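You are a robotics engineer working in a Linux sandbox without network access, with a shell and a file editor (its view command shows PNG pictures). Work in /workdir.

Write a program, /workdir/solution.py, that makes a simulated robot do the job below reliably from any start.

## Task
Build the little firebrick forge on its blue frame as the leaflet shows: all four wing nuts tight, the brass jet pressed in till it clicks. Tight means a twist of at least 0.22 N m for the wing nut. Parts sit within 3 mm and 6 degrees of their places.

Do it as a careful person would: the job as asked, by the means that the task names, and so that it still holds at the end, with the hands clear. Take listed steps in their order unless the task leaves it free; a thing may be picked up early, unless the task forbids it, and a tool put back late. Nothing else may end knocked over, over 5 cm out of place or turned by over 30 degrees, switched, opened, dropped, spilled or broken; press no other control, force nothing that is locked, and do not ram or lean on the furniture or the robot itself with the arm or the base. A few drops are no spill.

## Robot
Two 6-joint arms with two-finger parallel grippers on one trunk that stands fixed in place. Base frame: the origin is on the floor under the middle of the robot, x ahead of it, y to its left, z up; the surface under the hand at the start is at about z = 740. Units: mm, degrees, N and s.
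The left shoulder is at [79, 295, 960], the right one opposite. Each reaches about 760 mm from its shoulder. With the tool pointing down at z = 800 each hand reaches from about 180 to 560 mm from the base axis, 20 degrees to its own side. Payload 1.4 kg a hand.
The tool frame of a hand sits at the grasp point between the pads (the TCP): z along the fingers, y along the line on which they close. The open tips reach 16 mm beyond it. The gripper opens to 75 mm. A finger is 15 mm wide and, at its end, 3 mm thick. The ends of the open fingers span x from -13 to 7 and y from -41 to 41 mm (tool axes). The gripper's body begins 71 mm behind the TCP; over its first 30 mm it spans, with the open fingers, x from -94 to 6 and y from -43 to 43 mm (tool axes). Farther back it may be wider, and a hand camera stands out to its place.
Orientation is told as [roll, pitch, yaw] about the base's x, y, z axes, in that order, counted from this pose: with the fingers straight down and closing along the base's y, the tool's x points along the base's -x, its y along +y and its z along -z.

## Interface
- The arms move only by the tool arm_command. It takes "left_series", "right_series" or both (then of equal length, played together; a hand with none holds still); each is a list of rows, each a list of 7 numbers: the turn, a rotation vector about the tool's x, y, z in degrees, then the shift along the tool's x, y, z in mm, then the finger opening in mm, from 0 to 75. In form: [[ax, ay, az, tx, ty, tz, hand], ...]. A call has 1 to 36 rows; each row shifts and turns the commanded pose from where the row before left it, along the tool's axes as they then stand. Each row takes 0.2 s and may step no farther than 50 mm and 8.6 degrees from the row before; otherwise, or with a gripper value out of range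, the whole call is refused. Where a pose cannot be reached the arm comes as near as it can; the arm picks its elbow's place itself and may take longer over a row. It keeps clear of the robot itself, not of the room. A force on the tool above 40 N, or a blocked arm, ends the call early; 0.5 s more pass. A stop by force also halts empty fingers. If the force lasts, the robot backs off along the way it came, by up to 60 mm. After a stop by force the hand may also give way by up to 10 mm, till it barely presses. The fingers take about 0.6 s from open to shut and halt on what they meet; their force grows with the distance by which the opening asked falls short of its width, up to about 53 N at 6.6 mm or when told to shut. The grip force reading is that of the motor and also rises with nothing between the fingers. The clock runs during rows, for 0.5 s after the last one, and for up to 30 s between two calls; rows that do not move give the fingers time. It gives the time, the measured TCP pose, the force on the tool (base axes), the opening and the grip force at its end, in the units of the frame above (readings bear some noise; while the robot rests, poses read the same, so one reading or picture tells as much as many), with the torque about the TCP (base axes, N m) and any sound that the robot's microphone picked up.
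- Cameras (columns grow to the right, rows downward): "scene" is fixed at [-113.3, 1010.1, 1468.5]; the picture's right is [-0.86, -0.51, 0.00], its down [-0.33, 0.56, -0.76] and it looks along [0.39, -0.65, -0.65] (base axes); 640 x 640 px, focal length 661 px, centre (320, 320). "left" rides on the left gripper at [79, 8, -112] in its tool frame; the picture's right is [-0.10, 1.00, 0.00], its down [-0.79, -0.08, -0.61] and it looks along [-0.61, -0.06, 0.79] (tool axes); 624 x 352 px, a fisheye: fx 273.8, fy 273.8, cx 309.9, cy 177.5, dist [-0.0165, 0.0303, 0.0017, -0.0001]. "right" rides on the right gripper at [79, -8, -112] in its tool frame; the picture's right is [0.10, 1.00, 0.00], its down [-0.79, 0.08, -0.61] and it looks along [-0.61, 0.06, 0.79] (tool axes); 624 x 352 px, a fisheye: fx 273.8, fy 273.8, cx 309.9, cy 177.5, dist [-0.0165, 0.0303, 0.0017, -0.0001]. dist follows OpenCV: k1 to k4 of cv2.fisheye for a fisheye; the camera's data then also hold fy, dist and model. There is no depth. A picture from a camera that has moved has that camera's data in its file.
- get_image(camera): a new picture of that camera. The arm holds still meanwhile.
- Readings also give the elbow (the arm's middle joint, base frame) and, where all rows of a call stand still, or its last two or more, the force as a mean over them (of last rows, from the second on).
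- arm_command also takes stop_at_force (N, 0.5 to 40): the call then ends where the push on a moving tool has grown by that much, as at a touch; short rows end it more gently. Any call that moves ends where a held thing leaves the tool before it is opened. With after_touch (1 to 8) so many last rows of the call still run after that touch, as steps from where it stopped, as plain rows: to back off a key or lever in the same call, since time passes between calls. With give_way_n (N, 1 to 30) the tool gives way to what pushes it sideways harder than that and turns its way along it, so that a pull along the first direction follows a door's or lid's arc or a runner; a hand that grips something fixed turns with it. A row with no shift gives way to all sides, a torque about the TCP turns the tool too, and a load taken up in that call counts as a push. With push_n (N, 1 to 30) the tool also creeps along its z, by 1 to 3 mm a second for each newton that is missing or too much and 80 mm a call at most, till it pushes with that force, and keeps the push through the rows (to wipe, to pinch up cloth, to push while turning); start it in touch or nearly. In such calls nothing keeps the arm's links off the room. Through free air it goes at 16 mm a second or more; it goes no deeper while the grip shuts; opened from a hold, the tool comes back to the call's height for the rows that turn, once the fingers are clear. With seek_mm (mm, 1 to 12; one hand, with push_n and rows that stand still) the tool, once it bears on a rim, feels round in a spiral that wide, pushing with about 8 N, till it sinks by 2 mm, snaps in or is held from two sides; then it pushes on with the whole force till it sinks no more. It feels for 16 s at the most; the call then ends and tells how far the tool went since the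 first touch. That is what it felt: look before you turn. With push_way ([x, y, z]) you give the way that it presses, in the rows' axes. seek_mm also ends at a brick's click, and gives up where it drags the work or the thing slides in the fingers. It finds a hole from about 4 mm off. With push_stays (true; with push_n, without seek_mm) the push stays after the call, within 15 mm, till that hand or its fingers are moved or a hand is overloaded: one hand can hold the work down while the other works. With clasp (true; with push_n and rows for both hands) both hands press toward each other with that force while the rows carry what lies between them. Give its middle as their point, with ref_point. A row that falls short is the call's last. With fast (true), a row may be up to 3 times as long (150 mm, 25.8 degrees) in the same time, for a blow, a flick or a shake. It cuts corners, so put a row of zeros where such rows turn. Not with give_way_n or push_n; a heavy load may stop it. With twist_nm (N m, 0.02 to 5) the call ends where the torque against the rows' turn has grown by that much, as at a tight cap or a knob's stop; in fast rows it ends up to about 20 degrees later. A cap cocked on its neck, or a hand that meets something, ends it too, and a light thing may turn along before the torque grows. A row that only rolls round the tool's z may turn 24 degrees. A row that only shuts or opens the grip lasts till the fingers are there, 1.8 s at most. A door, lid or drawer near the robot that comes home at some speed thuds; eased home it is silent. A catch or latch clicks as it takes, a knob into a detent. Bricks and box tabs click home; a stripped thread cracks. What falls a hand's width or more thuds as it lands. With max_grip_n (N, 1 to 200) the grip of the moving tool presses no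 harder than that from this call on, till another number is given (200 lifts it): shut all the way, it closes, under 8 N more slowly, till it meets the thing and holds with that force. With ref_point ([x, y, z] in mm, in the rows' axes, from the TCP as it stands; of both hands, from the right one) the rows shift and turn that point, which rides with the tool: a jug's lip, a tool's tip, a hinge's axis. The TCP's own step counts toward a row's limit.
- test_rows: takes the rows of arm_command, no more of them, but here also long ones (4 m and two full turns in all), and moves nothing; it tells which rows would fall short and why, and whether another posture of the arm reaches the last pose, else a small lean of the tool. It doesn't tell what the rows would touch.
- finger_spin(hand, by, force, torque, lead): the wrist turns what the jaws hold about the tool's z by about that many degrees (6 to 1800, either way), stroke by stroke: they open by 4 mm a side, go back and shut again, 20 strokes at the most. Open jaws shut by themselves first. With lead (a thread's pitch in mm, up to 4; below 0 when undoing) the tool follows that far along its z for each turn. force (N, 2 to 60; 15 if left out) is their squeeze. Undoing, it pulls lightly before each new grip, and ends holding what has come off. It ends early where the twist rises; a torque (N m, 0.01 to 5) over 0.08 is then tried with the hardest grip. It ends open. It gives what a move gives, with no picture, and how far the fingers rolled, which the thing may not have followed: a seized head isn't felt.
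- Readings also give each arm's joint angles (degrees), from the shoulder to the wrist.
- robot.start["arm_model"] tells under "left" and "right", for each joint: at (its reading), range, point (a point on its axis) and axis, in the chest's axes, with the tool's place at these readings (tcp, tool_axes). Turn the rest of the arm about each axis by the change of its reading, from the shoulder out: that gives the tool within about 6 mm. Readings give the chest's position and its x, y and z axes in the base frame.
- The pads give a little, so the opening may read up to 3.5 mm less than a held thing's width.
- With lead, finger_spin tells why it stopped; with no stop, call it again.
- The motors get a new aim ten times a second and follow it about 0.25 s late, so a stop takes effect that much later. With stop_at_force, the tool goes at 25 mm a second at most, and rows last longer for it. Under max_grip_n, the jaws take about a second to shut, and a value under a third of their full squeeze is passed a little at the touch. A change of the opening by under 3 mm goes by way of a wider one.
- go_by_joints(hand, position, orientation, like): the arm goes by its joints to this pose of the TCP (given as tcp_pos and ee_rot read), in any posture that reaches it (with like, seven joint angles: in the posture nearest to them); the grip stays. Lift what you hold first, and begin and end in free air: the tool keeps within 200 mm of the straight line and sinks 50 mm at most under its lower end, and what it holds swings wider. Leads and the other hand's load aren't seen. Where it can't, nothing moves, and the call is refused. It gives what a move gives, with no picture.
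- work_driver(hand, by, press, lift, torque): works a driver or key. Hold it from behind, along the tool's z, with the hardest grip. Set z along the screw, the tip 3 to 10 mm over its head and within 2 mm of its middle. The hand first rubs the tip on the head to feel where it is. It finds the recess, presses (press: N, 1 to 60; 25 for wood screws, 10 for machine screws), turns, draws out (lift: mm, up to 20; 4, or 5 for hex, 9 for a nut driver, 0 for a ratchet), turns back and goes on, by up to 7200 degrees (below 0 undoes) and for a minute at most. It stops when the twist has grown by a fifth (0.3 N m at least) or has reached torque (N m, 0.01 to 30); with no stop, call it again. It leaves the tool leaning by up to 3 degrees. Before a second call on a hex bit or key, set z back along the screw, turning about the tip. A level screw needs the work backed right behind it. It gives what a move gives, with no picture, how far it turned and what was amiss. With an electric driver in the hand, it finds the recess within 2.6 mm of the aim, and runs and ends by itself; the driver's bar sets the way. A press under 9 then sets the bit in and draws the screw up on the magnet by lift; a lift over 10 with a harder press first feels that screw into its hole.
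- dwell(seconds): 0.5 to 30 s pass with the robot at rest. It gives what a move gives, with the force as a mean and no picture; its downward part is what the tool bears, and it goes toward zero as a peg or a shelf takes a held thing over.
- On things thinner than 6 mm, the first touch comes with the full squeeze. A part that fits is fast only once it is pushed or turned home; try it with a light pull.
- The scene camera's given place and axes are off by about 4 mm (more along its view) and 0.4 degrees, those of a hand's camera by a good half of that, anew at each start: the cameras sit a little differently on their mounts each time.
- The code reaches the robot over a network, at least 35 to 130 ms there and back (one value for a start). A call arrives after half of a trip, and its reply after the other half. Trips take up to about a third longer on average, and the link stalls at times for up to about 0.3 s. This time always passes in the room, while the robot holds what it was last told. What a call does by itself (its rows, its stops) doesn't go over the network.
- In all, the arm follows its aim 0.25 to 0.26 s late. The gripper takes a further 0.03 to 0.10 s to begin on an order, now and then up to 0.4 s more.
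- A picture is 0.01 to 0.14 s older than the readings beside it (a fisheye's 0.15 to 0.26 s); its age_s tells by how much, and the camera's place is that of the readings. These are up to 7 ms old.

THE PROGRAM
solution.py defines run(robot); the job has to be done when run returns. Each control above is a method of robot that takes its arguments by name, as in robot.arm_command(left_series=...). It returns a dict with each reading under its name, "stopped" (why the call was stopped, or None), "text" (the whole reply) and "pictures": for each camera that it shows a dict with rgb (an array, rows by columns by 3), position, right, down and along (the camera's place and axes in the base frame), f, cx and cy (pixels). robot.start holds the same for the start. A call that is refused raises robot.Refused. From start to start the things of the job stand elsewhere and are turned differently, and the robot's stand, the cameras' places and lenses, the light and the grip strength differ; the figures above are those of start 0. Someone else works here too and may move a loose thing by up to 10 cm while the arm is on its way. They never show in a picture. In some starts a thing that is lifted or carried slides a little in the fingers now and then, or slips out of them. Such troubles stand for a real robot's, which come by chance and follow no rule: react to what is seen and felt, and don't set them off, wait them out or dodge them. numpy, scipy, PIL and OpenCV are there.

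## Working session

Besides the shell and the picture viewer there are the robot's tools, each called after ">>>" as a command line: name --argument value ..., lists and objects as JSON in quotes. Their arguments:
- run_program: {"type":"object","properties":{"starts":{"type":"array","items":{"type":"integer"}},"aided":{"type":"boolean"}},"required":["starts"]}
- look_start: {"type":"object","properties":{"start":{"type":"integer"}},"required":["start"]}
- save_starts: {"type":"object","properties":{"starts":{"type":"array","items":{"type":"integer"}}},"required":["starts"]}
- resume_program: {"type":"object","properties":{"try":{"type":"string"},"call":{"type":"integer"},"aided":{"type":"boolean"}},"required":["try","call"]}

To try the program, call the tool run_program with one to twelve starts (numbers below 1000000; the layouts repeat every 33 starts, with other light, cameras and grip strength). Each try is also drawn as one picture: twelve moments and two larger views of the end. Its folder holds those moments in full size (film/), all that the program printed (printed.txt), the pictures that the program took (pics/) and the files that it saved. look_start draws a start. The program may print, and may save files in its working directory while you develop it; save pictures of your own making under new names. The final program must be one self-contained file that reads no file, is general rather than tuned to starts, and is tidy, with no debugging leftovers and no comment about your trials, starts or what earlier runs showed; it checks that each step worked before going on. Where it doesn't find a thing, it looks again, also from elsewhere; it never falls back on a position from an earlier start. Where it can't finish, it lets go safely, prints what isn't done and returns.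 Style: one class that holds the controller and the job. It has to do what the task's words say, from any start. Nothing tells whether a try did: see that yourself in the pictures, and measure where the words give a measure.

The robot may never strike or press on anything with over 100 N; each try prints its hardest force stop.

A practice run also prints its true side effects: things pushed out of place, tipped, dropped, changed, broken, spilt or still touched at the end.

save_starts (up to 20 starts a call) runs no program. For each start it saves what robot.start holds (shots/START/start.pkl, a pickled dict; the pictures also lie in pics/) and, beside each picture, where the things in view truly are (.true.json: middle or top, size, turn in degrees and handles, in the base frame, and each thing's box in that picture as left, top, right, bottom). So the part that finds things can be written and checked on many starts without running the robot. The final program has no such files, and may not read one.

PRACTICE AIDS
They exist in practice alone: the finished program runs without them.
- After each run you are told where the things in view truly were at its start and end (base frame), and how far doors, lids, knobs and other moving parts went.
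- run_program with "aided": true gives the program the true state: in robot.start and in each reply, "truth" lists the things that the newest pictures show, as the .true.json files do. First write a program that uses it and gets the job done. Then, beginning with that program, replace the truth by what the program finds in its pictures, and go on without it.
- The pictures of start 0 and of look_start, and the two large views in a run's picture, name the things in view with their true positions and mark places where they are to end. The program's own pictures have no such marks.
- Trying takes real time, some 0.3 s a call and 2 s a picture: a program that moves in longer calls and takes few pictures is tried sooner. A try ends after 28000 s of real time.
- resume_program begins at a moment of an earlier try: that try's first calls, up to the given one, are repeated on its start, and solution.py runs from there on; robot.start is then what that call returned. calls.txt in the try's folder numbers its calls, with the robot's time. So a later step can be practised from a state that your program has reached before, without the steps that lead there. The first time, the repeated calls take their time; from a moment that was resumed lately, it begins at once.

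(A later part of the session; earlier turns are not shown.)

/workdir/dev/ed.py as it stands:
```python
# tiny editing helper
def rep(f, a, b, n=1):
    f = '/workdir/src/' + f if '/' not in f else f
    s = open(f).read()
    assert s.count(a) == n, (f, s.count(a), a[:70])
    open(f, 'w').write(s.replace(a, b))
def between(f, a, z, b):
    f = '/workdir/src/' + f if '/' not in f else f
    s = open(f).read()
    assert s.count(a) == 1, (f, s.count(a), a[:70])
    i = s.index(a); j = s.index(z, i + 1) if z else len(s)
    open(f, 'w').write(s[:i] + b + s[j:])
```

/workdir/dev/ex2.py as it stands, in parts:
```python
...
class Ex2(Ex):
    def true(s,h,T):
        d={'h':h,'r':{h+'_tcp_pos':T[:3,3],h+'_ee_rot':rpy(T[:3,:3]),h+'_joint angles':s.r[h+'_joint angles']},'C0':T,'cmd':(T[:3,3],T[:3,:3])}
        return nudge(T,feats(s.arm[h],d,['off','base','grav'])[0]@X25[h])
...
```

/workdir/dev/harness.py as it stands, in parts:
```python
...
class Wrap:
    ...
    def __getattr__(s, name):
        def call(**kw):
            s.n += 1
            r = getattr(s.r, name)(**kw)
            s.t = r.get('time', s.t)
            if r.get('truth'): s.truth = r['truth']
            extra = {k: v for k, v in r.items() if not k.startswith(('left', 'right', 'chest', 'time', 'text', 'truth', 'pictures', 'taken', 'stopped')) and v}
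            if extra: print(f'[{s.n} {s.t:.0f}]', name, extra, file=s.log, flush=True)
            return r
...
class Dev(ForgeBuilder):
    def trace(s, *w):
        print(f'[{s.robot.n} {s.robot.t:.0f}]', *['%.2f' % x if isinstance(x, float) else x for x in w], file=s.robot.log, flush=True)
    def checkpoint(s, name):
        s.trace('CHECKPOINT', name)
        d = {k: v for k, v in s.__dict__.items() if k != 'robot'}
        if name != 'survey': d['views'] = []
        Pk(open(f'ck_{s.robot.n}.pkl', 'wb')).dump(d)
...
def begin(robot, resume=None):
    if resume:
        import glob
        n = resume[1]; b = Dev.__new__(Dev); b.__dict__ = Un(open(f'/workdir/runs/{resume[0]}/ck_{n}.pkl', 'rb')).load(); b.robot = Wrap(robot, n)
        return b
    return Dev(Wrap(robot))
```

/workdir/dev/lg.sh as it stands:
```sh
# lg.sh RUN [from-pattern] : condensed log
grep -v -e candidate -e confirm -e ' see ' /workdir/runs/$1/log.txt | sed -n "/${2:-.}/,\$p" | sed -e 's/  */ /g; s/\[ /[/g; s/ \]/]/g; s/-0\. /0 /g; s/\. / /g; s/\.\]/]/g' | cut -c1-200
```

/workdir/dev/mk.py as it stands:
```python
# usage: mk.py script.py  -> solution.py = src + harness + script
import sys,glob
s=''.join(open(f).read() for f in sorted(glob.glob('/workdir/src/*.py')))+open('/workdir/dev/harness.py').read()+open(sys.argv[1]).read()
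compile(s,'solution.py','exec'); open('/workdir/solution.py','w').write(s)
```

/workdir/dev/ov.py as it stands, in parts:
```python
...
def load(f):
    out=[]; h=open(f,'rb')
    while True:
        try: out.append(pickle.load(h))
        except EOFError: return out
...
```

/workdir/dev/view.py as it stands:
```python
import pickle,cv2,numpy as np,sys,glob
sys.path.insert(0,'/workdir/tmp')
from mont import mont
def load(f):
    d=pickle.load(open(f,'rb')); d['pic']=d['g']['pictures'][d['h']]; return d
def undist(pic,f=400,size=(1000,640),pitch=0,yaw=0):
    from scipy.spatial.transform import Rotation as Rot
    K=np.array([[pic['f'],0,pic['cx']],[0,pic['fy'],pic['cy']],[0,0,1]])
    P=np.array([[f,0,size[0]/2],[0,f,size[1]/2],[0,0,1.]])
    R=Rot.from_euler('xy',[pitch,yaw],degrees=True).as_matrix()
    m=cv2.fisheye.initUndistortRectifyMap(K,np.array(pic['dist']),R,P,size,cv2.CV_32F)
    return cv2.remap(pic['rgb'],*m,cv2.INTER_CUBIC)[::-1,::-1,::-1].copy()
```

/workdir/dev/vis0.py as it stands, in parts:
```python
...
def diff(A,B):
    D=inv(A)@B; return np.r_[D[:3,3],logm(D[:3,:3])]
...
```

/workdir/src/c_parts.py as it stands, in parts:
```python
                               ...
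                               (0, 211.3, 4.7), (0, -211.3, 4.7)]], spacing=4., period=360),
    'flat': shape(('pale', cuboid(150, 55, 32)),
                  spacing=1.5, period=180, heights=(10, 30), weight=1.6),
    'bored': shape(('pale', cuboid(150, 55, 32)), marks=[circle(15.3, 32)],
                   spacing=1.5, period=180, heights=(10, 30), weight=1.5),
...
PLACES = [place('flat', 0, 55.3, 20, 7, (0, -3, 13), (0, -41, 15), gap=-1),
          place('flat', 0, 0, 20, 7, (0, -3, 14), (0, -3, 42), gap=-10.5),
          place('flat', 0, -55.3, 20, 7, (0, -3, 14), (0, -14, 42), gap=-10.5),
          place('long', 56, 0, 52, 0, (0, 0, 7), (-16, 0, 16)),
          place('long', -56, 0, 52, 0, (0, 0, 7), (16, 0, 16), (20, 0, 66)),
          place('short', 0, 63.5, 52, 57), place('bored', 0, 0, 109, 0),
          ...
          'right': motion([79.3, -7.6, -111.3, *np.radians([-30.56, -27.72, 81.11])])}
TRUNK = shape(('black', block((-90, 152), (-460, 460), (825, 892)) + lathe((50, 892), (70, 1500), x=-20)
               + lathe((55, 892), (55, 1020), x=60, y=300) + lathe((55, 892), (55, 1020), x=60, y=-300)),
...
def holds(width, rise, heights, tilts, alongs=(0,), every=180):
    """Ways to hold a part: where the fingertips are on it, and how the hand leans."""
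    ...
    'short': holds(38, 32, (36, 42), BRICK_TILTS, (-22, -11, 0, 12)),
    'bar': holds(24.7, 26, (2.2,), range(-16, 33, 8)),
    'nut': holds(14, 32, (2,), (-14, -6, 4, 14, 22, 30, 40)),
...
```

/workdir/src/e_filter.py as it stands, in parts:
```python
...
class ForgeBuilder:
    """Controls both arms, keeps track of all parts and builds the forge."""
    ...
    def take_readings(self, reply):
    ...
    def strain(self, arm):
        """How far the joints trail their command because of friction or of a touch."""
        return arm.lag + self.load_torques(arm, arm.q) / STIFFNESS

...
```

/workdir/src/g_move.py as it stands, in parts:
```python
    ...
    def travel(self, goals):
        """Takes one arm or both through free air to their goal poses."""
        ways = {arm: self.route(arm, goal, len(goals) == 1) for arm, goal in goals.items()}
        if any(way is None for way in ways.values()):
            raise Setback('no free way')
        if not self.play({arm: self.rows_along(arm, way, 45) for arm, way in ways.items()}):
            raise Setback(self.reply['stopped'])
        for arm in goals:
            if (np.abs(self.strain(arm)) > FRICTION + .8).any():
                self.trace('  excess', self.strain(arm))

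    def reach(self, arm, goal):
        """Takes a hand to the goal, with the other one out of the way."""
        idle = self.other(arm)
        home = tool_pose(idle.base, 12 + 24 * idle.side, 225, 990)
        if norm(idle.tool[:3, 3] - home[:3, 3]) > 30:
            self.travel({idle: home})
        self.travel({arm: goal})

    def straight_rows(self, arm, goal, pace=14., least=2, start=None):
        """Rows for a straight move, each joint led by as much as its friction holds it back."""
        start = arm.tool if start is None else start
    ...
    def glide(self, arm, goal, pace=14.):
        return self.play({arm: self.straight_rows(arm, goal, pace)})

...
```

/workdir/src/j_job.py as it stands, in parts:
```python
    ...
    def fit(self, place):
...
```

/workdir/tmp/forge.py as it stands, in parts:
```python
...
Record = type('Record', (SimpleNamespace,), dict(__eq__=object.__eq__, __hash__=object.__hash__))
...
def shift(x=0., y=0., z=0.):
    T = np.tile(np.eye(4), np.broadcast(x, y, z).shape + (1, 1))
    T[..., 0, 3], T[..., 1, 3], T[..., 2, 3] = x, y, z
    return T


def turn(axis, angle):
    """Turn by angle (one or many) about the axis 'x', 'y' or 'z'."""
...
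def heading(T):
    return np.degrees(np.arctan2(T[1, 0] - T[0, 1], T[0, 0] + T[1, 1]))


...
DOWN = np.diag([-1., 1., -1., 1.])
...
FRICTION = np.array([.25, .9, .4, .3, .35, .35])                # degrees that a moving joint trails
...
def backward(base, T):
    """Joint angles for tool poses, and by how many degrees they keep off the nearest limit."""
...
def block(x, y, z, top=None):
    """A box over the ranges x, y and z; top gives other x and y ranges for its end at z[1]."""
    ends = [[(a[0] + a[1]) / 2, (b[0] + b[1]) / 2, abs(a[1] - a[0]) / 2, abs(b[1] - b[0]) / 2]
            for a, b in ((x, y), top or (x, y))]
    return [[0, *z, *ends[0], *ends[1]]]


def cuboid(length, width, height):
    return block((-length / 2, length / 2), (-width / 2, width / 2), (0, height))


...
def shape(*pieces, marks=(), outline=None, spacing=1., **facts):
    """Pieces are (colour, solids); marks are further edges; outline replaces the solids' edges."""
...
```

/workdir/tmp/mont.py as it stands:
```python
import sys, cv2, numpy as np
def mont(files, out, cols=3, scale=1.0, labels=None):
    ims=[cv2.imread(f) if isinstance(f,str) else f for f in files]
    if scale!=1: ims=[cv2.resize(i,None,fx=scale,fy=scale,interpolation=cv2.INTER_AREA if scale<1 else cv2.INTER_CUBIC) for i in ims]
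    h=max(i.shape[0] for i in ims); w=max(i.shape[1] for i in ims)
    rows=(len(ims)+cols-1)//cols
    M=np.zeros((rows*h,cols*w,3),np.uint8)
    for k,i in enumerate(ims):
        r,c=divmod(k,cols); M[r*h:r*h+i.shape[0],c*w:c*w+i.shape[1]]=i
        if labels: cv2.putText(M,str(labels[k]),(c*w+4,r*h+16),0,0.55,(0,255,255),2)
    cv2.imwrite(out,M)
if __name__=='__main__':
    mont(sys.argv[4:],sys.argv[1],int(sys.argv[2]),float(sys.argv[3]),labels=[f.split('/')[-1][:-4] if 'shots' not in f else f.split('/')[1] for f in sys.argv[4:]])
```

View /workdir/tmp/m.png

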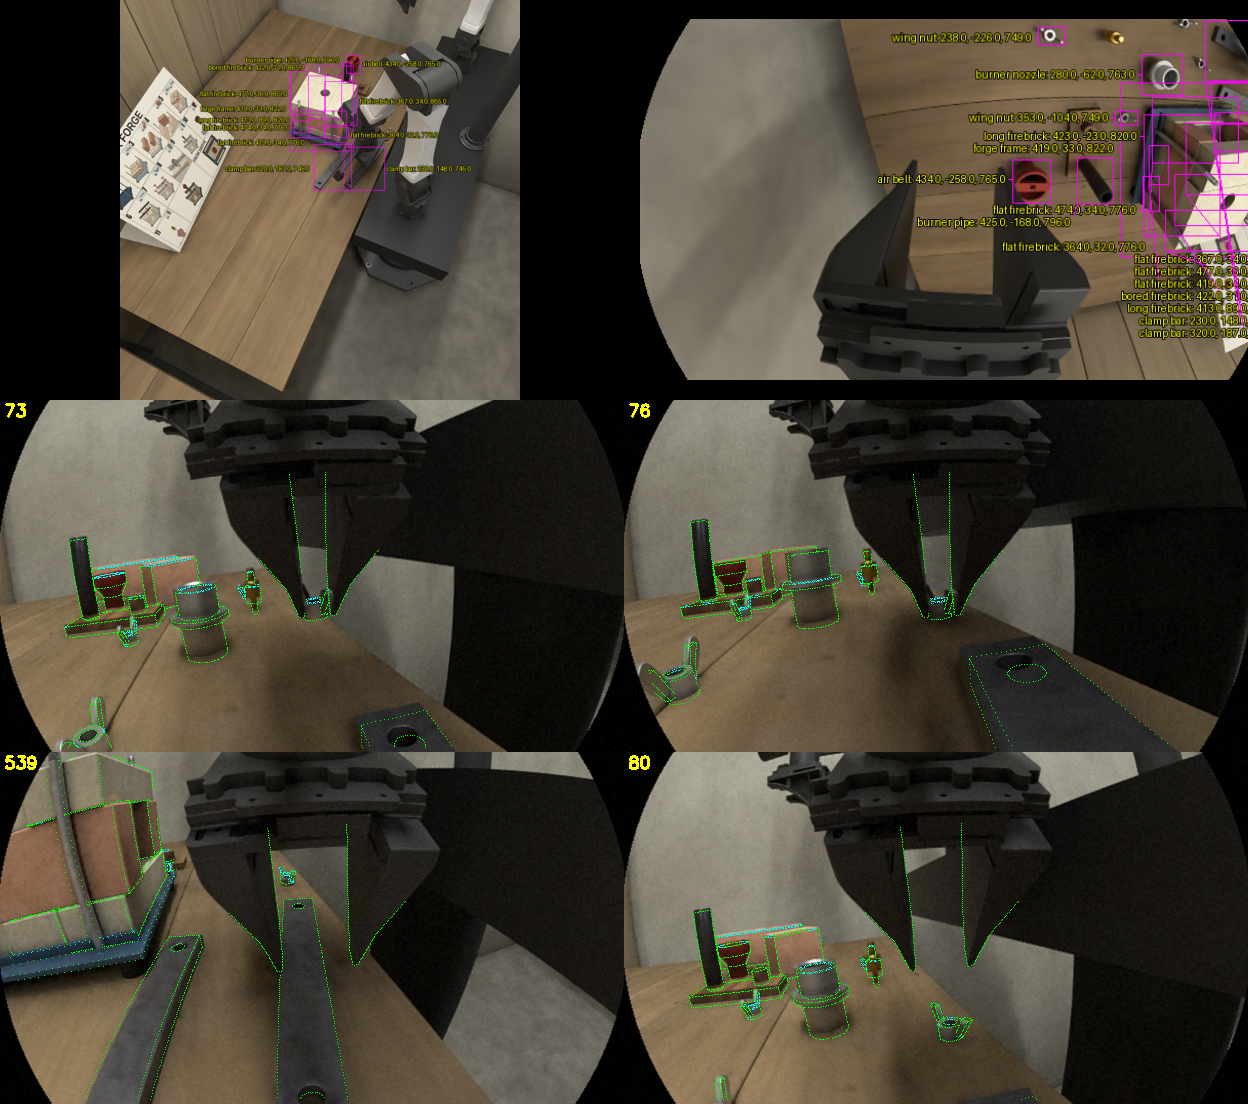

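```bash
cd /workdir && python - <<'E'
import json,glob
d=json.load(open(glob.glob('/workdir/shots/9/**/*scene*.true.json',recursive=True)[0])); d=d if isinstance(d,list) else d['things']
seen=set()
for t in d:
    if t['name'] not in seen: print(t); seen.add(t['name'])
E
CROP=150,90,470,352 python dev/ov.py 023_start9 2 2 242 292 300 314; sed -n 1,60p dev/shapefit.py
```

```text
{'name': 'forge frame', 'centre': [451.0, 1.0, 822.0], 'size': [190.0, 180.0, 164.0], 'yaw': -79.0, 'tilt': 0, 'foot_top_z': [740.0, 904.0], 'box': [260, 223, 338, 357]}
{'name': 'flat firebrick', 'centre': [291.0, 186.0, 756.0], 'size': [150.0, 55.0, 32.0], 'yaw': -3.0, 'tilt': 0, 'foot_top_z': [740.0, 772.0], 'box': [153, 292, 236, 350]}
{'name': 'bored firebrick', 'centre': [476.0, 367.0, 756.0], 'size': [150.0, 55.0, 32.0], 'yaw': 9.0, 'tilt': 0, 'foot_top_z': [740.0, 772.0], 'box': [163, 220, 228, 273]}
{'name': 'long firebrick', 'centre': [470.0, -145.0, 768.0], 'size': [38.0, 165.0, 57.0], 'yaw': -91.0, 'tilt': 0, 'foot_top_z': [740.0, 797.0], 'box': [390, 300, 439, 377]}
{'name': 'clamp bar', 'centre': [233.0, -34.0, 745.0], 'size': [194.0, 25.0, 10.0], 'yaw': -88.0, 'tilt': 0, 'foot_top_z': [740.0, 750.0], 'box': [224, 370, 319, 425]}
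{'name': 'short firebrick', 'centre': [653.0, -301.0, 768.0], 'size': [70.0, 38.0, 56.0], 'yaw': -179.0, 'tilt': 0, 'foot_top_z': [740.0, 796.0], 'box': [512, 295, 553, 346]}
{'name': 'burner nozzle', 'centre': [264.0, -398.0, 763.0], 'size': [39.0, 39.0, 46.0], 'yaw': -7.0, 'tilt': 0, 'foot_top_z': [740.0, 786.0], 'box': [469, 477, 501, 514]}
{'name': 'burner pipe', 'centre': [324.0, -298.0, 796.0], 'size': [21.0, 21.0, 85.0], 'yaw': -111.0, 'tilt': 0, 'foot_top_z': [754.0, 839.0], 'box': [433, 395, 455, 444]}
{'name': 'air bell', 'centre': [468.0, -413.0, 765.0], 'size': [46.0, 46.0, 50.0], 'yaw': 94.0, 'tilt': 0, 'foot_top_z': [740.0, 790.0], 'box': [538, 388, 574, 429]}
{'name': 'wing nut', 'centre': [308.0, -142.0, 749.0], 'size': [37.0, 15.0, 17.0], 'yaw': 107.0, 'tilt': 0, 'foot_top_z': [740.0, 757.0]}
import sys; sys.path.insert(0,'/workdir/dev')
from view import *; from vis0 import *
np.set_printoptions(precision=2,suppress=True,linewidth=200)
def fitshape(D,things,masks,make,par,sd=None,reaches=(4,3,2,2,1.5,1.5),maxd=330,free=.3,colour=None):
    names=list(par); x=np.array([par[k] for k in names],float); x0=x.copy(); S=np.array([(sd or {}).get(k,3) for k in names])
    mk=lambda x: make(**dict(zip(names,x)))
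    sh,T=mk(x); D=[dict(d) for d in D if np.linalg.norm(d['C'][:3,3]-T[:3,3])<maxd]
    for d in D: d['lens']=Lens(d['pic']); d['img']=cv2.GaussianBlur(d['pic']['rgb'].astype(np.float32),(0,0),.5); d['o']=np.zeros(3)
    for reach in reaches:
        H=np.diag(1/S**2); b=-(x-x0)/S**2; sh,T=mk(x); pert=[mk(x+e*1e-4) for e in np.eye(len(x))]; back=[]
        for d in D:
            C=d['C'].copy(); C[:3,3]-=d['o']; eye=C[:3,3]; lens=d['lens']
            P,Tn=sh.edges(app(inv(T),eye)); W=app(T,P); X=app(inv(C),W); u=lens.proj(X)
            ok=(u[:,0]>3)&(u[:,0]<620)&(u[:,1]>3)&(u[:,1]<348); ui=np.clip(u.round().astype(int),0,[623,351]); ok&=masks[d['h']][ui[:,1],ui[:,0]]
            for s2,T2 in things+[(sh,T)]:
                e=app(inv(T2),eye); ok&=s2.hit(e,app(inv(T2),W)-e,-.1)>1
            d['u']=u[ok]
            if ok.sum()<10: continue
            try: dW=np.stack([(app(T2,s2.edges(app(inv(T2),eye))[0])-W)*1e4 for s2,T2 in pert],-1)[ok]
            except ValueError: continue
            X=X[ok]; u,J=lens.jac(X); t=np.einsum('nij,nj->ni',J,Tn[ok]@T[:3,:3].T@C[:3,:3]); L=np.linalg.norm(t,axis=1); t/=L[:,None]; n=np.c_[-t[:,1],t[:,0]]
            off,g=search(d['img'],u,n,reach); sc=reach/2.5; k=np.argmax(np.sqrt(g)/(1+(off/sc)**2),1); ar=np.arange(len(u)); g=g[ar,k]; r=np.where(g>0,off[ar,k],0)
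            w=np.minimum(L*sh.step/3,1)*g*g/(g*g+100)/(1+(r/sc)**2)**2*4; a=np.einsum('ni,nij->nj',n,J)@C[:3,:3].T; A=np.einsum('ni,nij->nj',a,dW)
            Hoo=a.T@(a*w[:,None])+np.eye(3)/free**2; Hox=a.T@(A*w[:,None]); bo=a.T@(w*r)-d['o']/free**2
            H+=A.T@(A*w[:,None])-Hox.T@np.linalg.solve(Hoo,Hox); b+=A.T@(w*r)-Hox.T@np.linalg.solve(Hoo,bo); back.append((d,Hoo,Hox,bo))
        dx=np.linalg.solve(H,b); x+=dx
        for d,Hoo,Hox,bo in back: d['o']=d['o']+np.linalg.solve(Hoo,bo-Hox@dx)
    print(' '.join(f'{k}={v:.2f}({s:.2f})' for k,v,s in zip(names,x,np.sqrt(np.diag(np.linalg.inv(H))))))
    D=[d for d in D if len(d['u'])>10]; D.sort(key=lambda d:np.linalg.norm(d['C'][:3,3]-T[:3,3])/len(d['u'])**.3)
    return D
def crops(D,n,size=310):
    o=[]
    for d in D[:n]:
        c=(d['u'].min(0)+d['u'].max(0))/2; w=np.ptp(d['u'],axis=0).max()/2+6; s=size/(2*w)
        M=np.array([[-s,0,size/2+s*c[0]],[0,-s,size/2+s*c[1]]]); im=cv2.warpAffine(d['pic']['rgb'][:,:,::-1].copy(),M,(size,size),flags=cv2.INTER_CUBIC); im=(255*(im/255)**.75).astype(np.uint8)
        for p in (d['u']@M[:,:2].T+M[:,2]).round().astype(int): im[p[1]:p[1]+2,p[0]:p[0]+2]=(0,255,0)
        o.append(im)
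    return o
def lathe(*prof,x=0,y=0): return [(x,y,*a,*b) for a,b in zip(prof,prof[1:]) if b[1]>a[1]]
```

View /workdir/tmp/m.png

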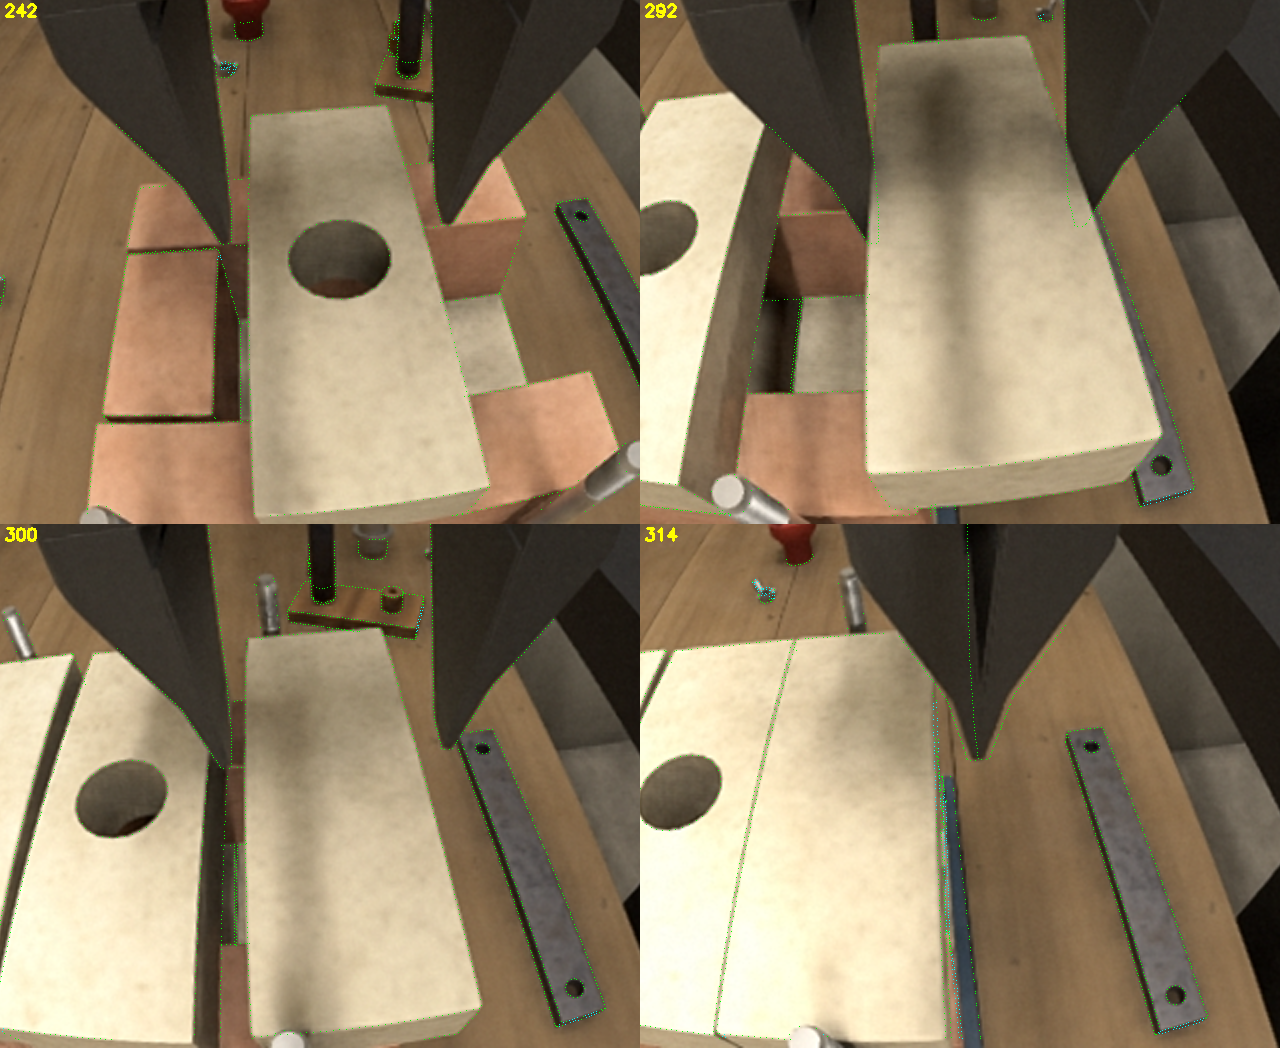

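```bash
cd /workdir && ls -t tmp/*.png | head -40; ls runs | tr '\n' ' '; ls runs/003*/pics | head -50 | tr '\n' ' '
```

```text
tmp/m.png
tmp/m1.png
tmp/mask.png
003_start0 004_start0 004_start11 004_start25 005_start25 006_start25 007_start25 008_start25 009_start25 010_start25 011_start0 011_start1 011_start10 011_start11 011_start2 011_start21 011_start24 011_start3 011_start4 011_start6 012_start0 013_start10 013_start24 014_start13 014_start4 015_start4 016_start18 016_start2 016_start4 016_start9 017_start2 017_start4 017_start9 018_start4 019_start2 019_start4 019_start9 020_start9 021_start9 022_start2 022_start4 022_start9 023_start2 023_start4 023_start9 024_start9 000_left.json 000_left.png 000_right.json 000_right.png 000_scene.json 000_scene.png 
```

```bash
cd /workdir && ls runs/003_start0 runs/003_start0/pics| head -40; grep -c get_image runs/00[3-6]*/calls.txt; python - <<'E'
import glob,json,numpy as np
best=[]
for f in glob.glob('/workdir/runs/0*/pics/*.json'):
    if 'true' in f or 'scene' in f: continue
    d=json.load(open(f))
    if 'along' in d and d['along'][0]>.3: best.append((round(d['along'][0],2),np.round(d['position']).tolist(),f))
for b in sorted(best)[-12:]: print(b)
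E
```

```text
runs/003_start0:
calls.txt
film
film.png
pics
printed.txt
solution.py

runs/003_start0/pics:
000_left.json
000_left.png
000_right.json
000_right.png
000_scene.json
000_scene.png
runs/003_start0/calls.txt:0
runs/004_start0/calls.txt:8
runs/004_start11/calls.txt:41
runs/004_start25/calls.txt:41
runs/005_start25/calls.txt:47
runs/006_start25/calls.txt:4
(0.97, [536.0, 374.0, 940.0], '/workdir/runs/004_start0/pics/020_left.json')
(0.97, [541.0, 279.0, 936.0], '/workdir/runs/004_start0/pics/018_left.json')
(0.98, [392.0, 288.0, 843.0], '/workdir/runs/016_start9/pics/055_left.json')
(0.98, [399.0, 286.0, 853.0], '/workdir/runs/017_start9/pics/050_left.json')
(0.98, [442.0, -321.0, 890.0], '/workdir/runs/013_start24/pics/037_right.json')
(0.98, [442.0, -320.0, 888.0], '/workdir/runs/013_start10/pics/037_right.json')
(0.98, [466.0, 556.0, 876.0], '/workdir/runs/004_start0/pics/005_left.json')
(0.98, [543.0, 187.0, 945.0], '/workdir/runs/004_start0/pics/016_left.json')
(0.99, [341.0, 307.0, 903.0], '/workdir/runs/013_start10/pics/033_left.json')
(0.99, [341.0, 308.0, 903.0], '/workdir/runs/013_start24/pics/032_left.json')
(0.99, [344.0, -305.0, 904.0], '/workdir/runs/013_start10/pics/034_right.json')
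(0.99, [346.0, -307.0, 907.0], '/workdir/runs/013_start24/pics/033_right.json')
```

```bash
cd /workdir && python - <<'E'
import cv2,glob,numpy as np
# find the scene picture with the largest leaflet
r=[]
for s in range(33):
    f=glob.glob(f'/workdir/shots/{s}/pics/*scene.png')[0]; im=cv2.imread(f); r.append((int((im.min(2)>185).sum()),f))
print(sorted(r)[-5:])
o=[]
for _,f in sorted(r)[-2:]:
    im=cv2.imread(f); m=cv2.blur((im.min(2)>185).astype(np.float32),(151,151)); y,x=np.unravel_index(m.argmax(),m.shape)
    o.append(cv2.resize(cv2.getRectSubPix(im,(240,240),(float(x),float(y))),None,fx=2.7,fy=2.7,interpolation=cv2.INTER_CUBIC))
cv2.imwrite('/workdir/tmp/m.png',np.hstack(o))
E
```

```text
[(52907, '/workdir/shots/8/pics/000_scene.png'), (53725, '/workdir/shots/22/pics/000_scene.png'), (55649, '/workdir/shots/1/pics/000_scene.png'), (55967, '/workdir/shots/3/pics/000_scene.png'), (59554, '/workdir/shots/20/pics/000_scene.png')]
```

View /workdir/tmp/m.png

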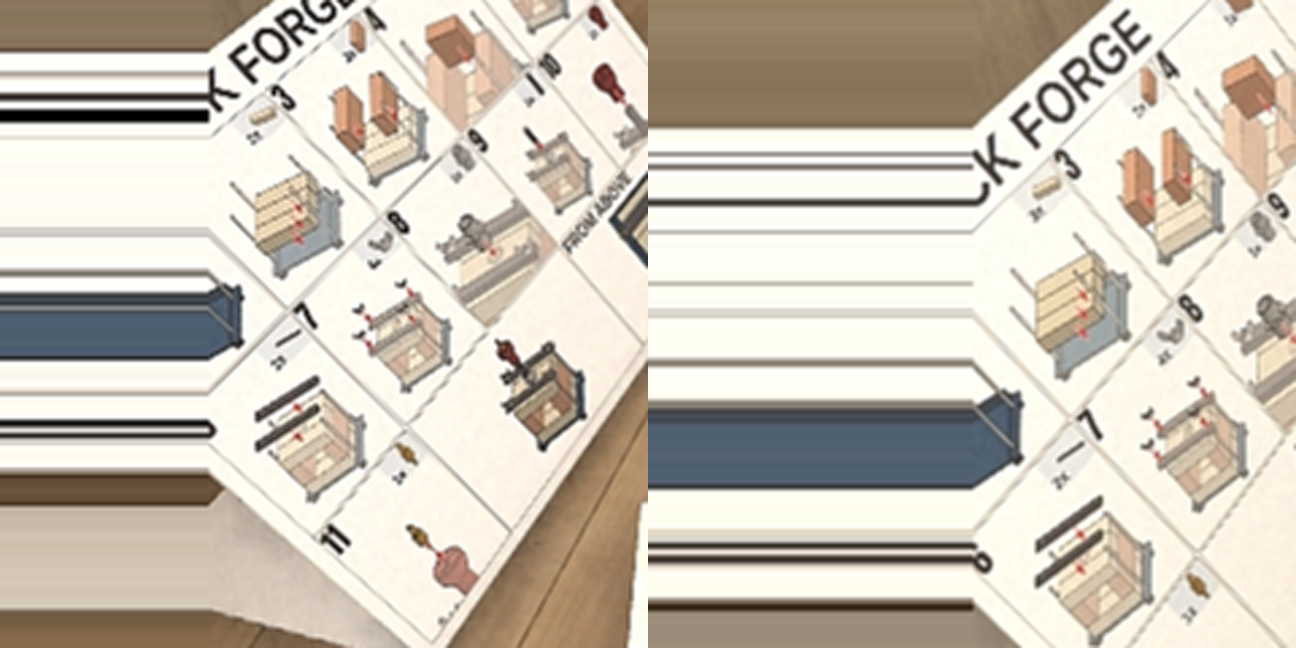

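```bash
cd /workdir && python - <<'E'
import cv2,glob,numpy as np
o=[cv2.resize(cv2.imread(f'/workdir/runs/004_start0/pics/{n}_left.png')[::-1,::-1],None,fx=2,fy=2,interpolation=cv2.INTER_CUBIC) for n in ('016',)]
cv2.imwrite('/workdir/tmp/m.png',np.vstack(o))
E
```

```text
(no output)
```

View /workdir/tmp/m.png

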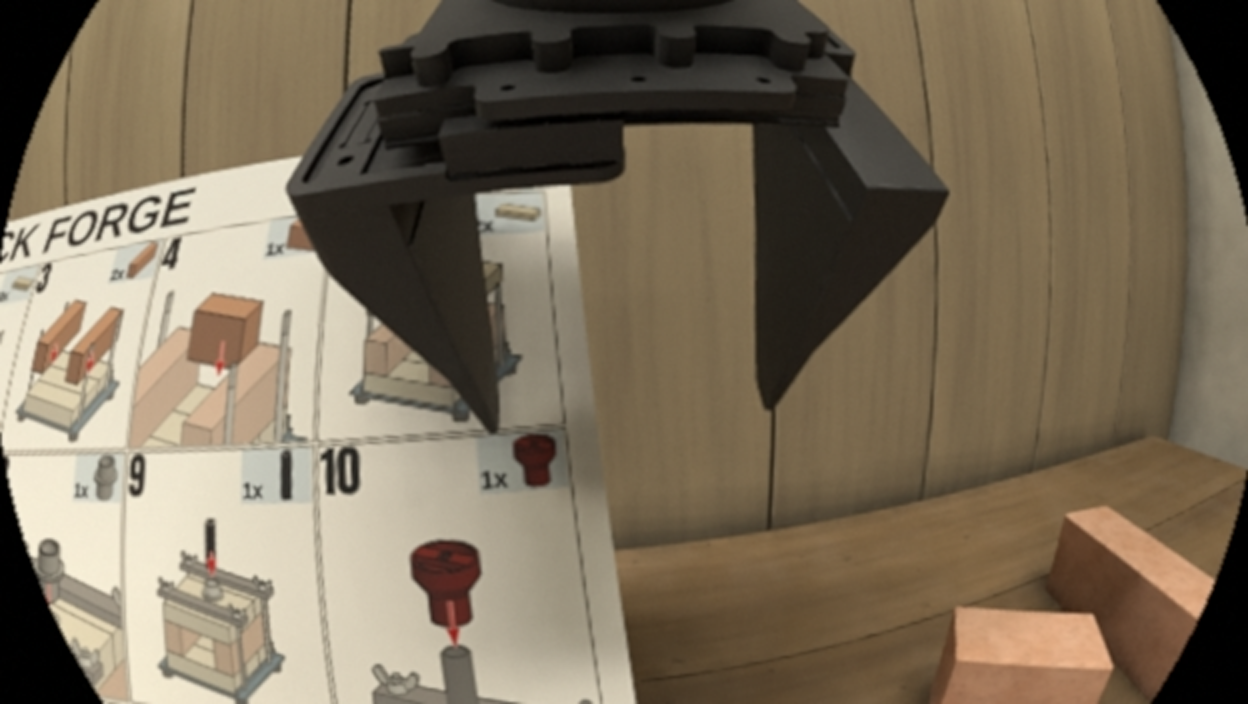

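```bash
cd /workdir
cat > tmp/e1.py <<'E'
import sys; sys.path.insert(0,'/workdir/dev')
from ed import *
rep('c_parts.py',"shape(('pale', cuboid(150, 55, 32)),\n","shape(('pale', cuboid(150.2, 55.3, 32)),\n")
rep('c_parts.py',"cuboid(150, 55, 32)), marks","cuboid(150.2, 55.4, 32)), marks")
rep('c_parts.py',"block((-90, 152), (-460, 460), (825, 892))","block((-90, 160), (-468, 468), (817, 900))")
rep('c_parts.py',"holds(24.7, 26, (2.2,)","holds(24.7, 26, (3.2,)")
rep('g_move.py',"""        for arm in goals:
            if (np.abs(self.strain(arm)) > FRICTION + .8).any():
                self.trace('  excess', self.strain(arm))
""","""        for arm in goals:
            if (np.abs(self.strain(arm)) > FRICTION + .8).any():
                self.trace('  excess', self.strain(arm))
                self.anchor(arm)
                self.trace('  then', self.strain(arm))

    def anchor(self, arm):
        \"\"\"Makes sure that the robot's commanded pose is the one that is kept here.\"\"\"
        R = arm.aim @ DOWN
        angles = np.arctan2(R[2, 1], R[2, 2]), -np.arcsin(R[2, 0]), np.arctan2(R[1, 0], R[0, 0])
        self.take_readings(self.robot.go_by_joints(
            hand=arm.hand, position=R[:3, 3].tolist(), orientation=np.degrees(angles).tolist(),
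            like=self.reply[arm.hand + '_joint angles']))
""")
rep('/workdir/dev/harness.py',"""if not k.startswith(('left', 'right', 'chest', 'time', 'text', 'truth', 'pictures', 'taken', 'stopped')) and v}""","""if not k.startswith(('left_', 'right_', 'left joints', 'right joints', 'chest', 'time', 'text', 'truth', 'pictures', 'taken', 'stopped'))}""")
E
python tmp/e1.py; cat > dev/x_b.py <<'E'
def run(robot):
    b=begin(robot,('023_start9',314)); L,R=b.arms
    try:
        b.glide(L,shift(z=30)@L.tool)
        for p in PLACES[9:11]:
            b.fit(p)
        b.checkpoint('end')
    except Exception as e:
        traceback.print_exc(limit=-2,file=b.robot.log); b.robot.log.flush()
E
python dev/mk.py dev/x_b.py
```

```text
(no output)
```

>>> resume_program --try "023_start9" --call 314

```text
start 9: the program ran to its end; ended at 509 s after 40 calls; force stops 0; side effects: none; picture: runs/025_start9/film.png
truly, at the start (base frame, mm): forge frame middle [451.0, 1.0, 822.0], turned -79.0 degrees; flat firebrick middle [291.0, 186.0, 756.0], turned -3.0 degrees; flat firebrick middle [490.0, 171.0, 756.0], turned -2.0 degrees; flat firebrick middle [301.0, 264.0, 756.0], turned 2.0 degrees; flat firebrick middle [504.0, 285.0, 756.0], turned 0.0 degrees; flat firebrick middle [300.0, 412.0, 756.0], turned 169.0 degrees; bored firebrick middle [476.0, 367.0, 756.0], turned 9.0 degrees; long firebrick middle [470.0, -145.0, 768.0], turned -91.0 degrees; clamp bar middle [233.0, -34.0, 745.0], turned -88.0 degrees; long firebrick middle [504.0, -231.0, 768.0], turned -87.0 degrees; clamp bar middle [298.0, 41.0, 745.0], turned -86.0 degrees; short firebrick middle [653.0, -301.0, 768.0], turned -179.0 degrees; burner nozzle middle [264.0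, -398.0, 763.0], turned -7.0 degrees; burner pipe middle [324.0, -298.0, 796.0], turned -111.0 degrees; air bell middle [468.0, -413.0, 765.0], turned 94.0 degrees; wing nut middle [308.0, -142.0, 749.0], turned 107.0 degrees
truly, at the end (base frame, mm): forge frame middle [415.0, 1.0, 822.0], turned -89.0 degrees; flat firebrick middle [359.0, 2.0, 865.0], turned -91.0 degrees; flat firebrick middle [359.0, 2.0, 776.0], turned -90.0 degrees; flat firebrick middle [414.0, 2.0, 776.0], turned -90.0 degrees; flat firebrick middle [469.0, 3.0, 776.0], turned -90.0 degrees; flat firebrick middle [472.0, -1.0, 865.0], turned 91.0 degrees; bored firebrick middle [414.0, 1.0, 865.0], turned -91.0 degrees; long firebrick middle [414.0, -55.0, 820.0], turned -90.0 degrees; clamp bar middle [469.0, 1.0, 886.0], turned -89.0 degrees; long firebrick middle [414.0, 57.0, 820.0], turned -89.0 degrees; clamp bar middle [360.0, -1.0, 886.0], turned -89.0 degrees; burner nozzle middle [264.0, -398.0, 763.0], turned -7.0 degrees; burner pipe middle [324.0, -298.0, 796.0], turned -111.0 degrees; air bell middle [468.0, -413.0, 765.0], turned 94.0 degrees; wing nut middle [308.0, -142.0, 749.0], turned 107.0 degrees; wing nut middle [489.0, -337.0, 749.0], turned 137.0 degrees
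```

```bash
cd /workdir && sh dev/lg.sh 025_start9 | grep -v get_image| cut -c1-130 | head -90
```

```text
[315 457] FETCH bar 11.44 [2, 2]
[315 457] PICK bar left [234.6 -25 760.6] tilt 32 [0 0 6.2] [-61.1 26.5 131.5 -10.8 -12.8 -22.7]
[318 461] settle 1 [-0.1 -1.3 -0.9] -0.15
[320 463] settle 0 [0.9 -2.5 1.1] 0.02
[321 464] grip 24.50
[323 466] inhand [0.4 -0.1 0.3] [0.1 -0.2 -0.1]
[323 466] BRING [472.2 2.6 880.8] 3.91 [-31.9 40.6 68.9 49 -24.9 -53.2]
[325 470] inhand [0 -0.1 -0] [-0.2 -0.1 0]
[325 470] CHECKPOINT held bar
[327 473] inhand [0.1 0 0] [0.2 0.1 0]
[327 473] peck [0 0] -> [-0.7 -0.3 21.6] [0.1 0.5 -0.1] [0.3 0.6 1 -0.6 -0.5 0.1]
[329 476] inhand [-0.1 0.1 -0] [0.1 0.1 -0]
[329 476] peck [0.2 0.4] -> [-1.4 -0.3 18.7] [-0.1 0.6 -0.2] [0 0.4 0.9 -0.6 -0.3 0.3]
[331 478] inhand [-0.2 0 -0] [0 0.1 -0]
[331 478] sunk [0.3 0.3 1.7] [0.1 0 -0] [0.1 1.2 1.7 -0.6 -0.1 0.5]
[335 482] DONE bar [0.9 0.2 0.7] [0 -0.1 0]
[335 482] FETCH bar 12.54 [4, 4]
[335 482] PICK bar left [350.8 505.8 760.6] tilt 16 [0 0 4.7] [35.6 29.9 120.8 13.1 -6.8 -35.1]
[338 488] settle 1 [-0.4 0.6 -2.5] 0.02
[341 491] settle 1 [0.8 -0.1 -0.6] -0.44
[342 492] grip 24.50
[344 494] inhand [-0.1 0 0.4] [0 -0.2 -0.1]
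[344 494] BRING [362.2 1.4 880.9] 6.00 [-46.1 29.2 84.3 51.3 -9.7 -42]
[346 499] inhand [0.5 -0.1 0.6] [-0.2 -0.3 -0.1]
[346 499] CHECKPOINT held bar
[348 502] inhand [0.1 0 0] [-0.1 0.1 0]
[348 502] peck [0 0] -> [-1.3 -1.2 17.4] [0.1 0.8 -0.1] [0.1 0.3 0.6 -0.3 -0.6 0]
[350 504] inhand [0 0.1 -0.1] [0.4 0 -0]
[350 504] sunk [0.7 0.2 1.7] [-0.1 0.3 -0.1] [0.2 1.3 2 -1 -0.8 -0]
[354 508] DONE bar [3 0.2 0.5] [0 0 -0]
[354 508] CHECKPOINT end
```

```bash
cd /workdir && ls runs/025_start9 && CROP=120,60,500,352 python dev/ov.py 025_start9 2 2 335 354 && python - <<'E'
import sys; sys.path.insert(0,'/workdir/dev')
from ov import *
s=load('/workdir/runs/025_start9/seen.pkl')[-1]
for k,T in s[5]:
    if k not in('flat','long'): print(k,T[:3,3].round(1),round(heading(T)))
E
```

```text
calls.txt
ck_325.pkl
ck_346.pkl
ck_354.pkl
film
film.png
log.txt
moves.pkl
pics
printed.txt
seen.pkl
solution.py
frame [417.1   2.1 739.8] -89
leaflet [621.9 375.7 740.2] -1
bored [417.1   2.5 850.2] -91
short [479.3   1.8 791.9] 91
bar [472.9   1.3 881.6] 91
bar [362.5  -1.  883.2] 91
bell [ 472.2 -415.1  740.1] -1
nozzle [ 266.6 -398.4  740. ] -3
pipe [ 326.1 -300.2  754. ] 0
rest [ 299.9 -290.6  740. ] 158
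jet [ 329.  -338.8  740. ] 0
nut [ 492.2 -338.2  740. ] 138
nut [642.7 -84.3 739.9] 36
nut [ 205.  -382.8  740. ] 48
nut [ 307.1 -142.7  740. ] 119
```

View /workdir/tmp/m.png

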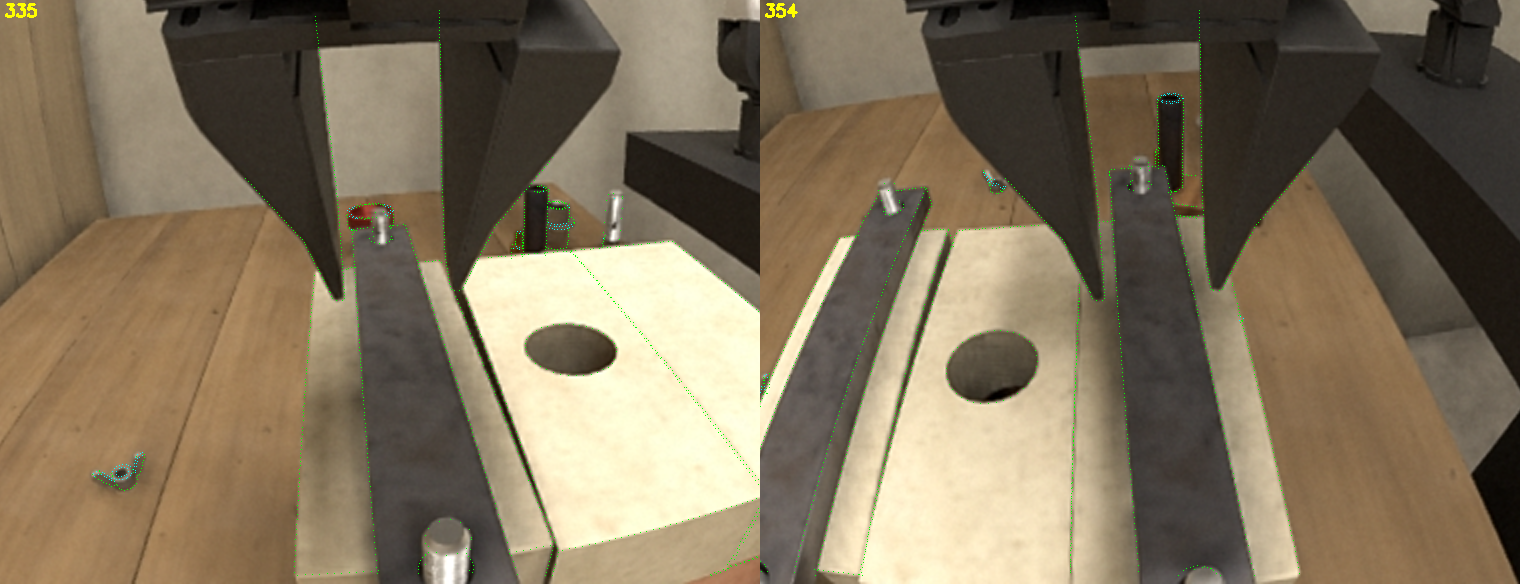

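```bash
cd /workdir && cat > tmp/t34.py <<'E'
import sys; sys.path.insert(0,'/workdir/dev')
from lib import *
base=np.array([60,-300,960.])
st=pickle.load(open('/workdir/shots/9/start.pkl','rb')); b=ForgeBuilder(Record(start=st)); base=b.arms[1].base; print(base)
H=np.arange(-180,180,5)
for x,y in [(360,-82),(470,-82),(490,-42),(360,82),(470,82),(490,122),(310,-55),(310,55),(475,-55),(475,55)]:
    o=[]
    for tilt in (0,8,14,22,30,40):
        h=holds(14,32,(2,),(tilt,)); bearing=np.degrees(np.arctan2(y-base[1],x-base[0]))
        T=shift(x,y,740+166)@turn('z',H+bearing)@h.poses[0]
        q,sp=backward(base,T); ok=sp>1.5
        runs=np.split(H,np.flatnonzero(np.diff(ok))+1); o.append(f'{tilt}:'+','.join(f'{r[0]}..{r[-1]}' for r in runs if ok[(r[0]+180)//5]))
    print((x,y),round(np.hypot(x-base[0],y-base[1])),'  '.join(o))
E
python tmp/t34.py
```

```text
[  60. -300.  960.]
(360, -82) 371 0:-120..120  8:-115..115  14:-110..110  22:-105..105  30:-100..100  40:-90..90
(470, -82) 464 0:-115..-100,100..115  8:-60..60  14:-80..80  22:-80..80  30:-80..80  40:-80..80
(490, -42) 501 0:  8:  14:-30..30  22:-65..65  30:-70..70  40:-75..75
(360, 82) 486 0:  8:  14:-60..60  22:-70..70  30:-75..75  40:-75..75
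(470, 82) 560 0:  8:  14:  22:  30:-35..35  40:-55..55
(490, 122) 602 0:  8:  14:  22:  30:  40:-35..35
(310, -55) 350 0:-120..120  8:-115..115  14:-110..110  22:-105..105  30:-100..100  40:-90..90
(310, 55) 434 0:-115..-60,60..115  8:-115..115  14:-100..100  22:-90..90  30:-85..85  40:-85..85
(475, -55) 482 0:  8:  14:-60..60  22:-75..75  30:-75..75  40:-75..75
(475, 55) 546 0:  8:  14:  22:  30:-50..50  40:-60..60
```

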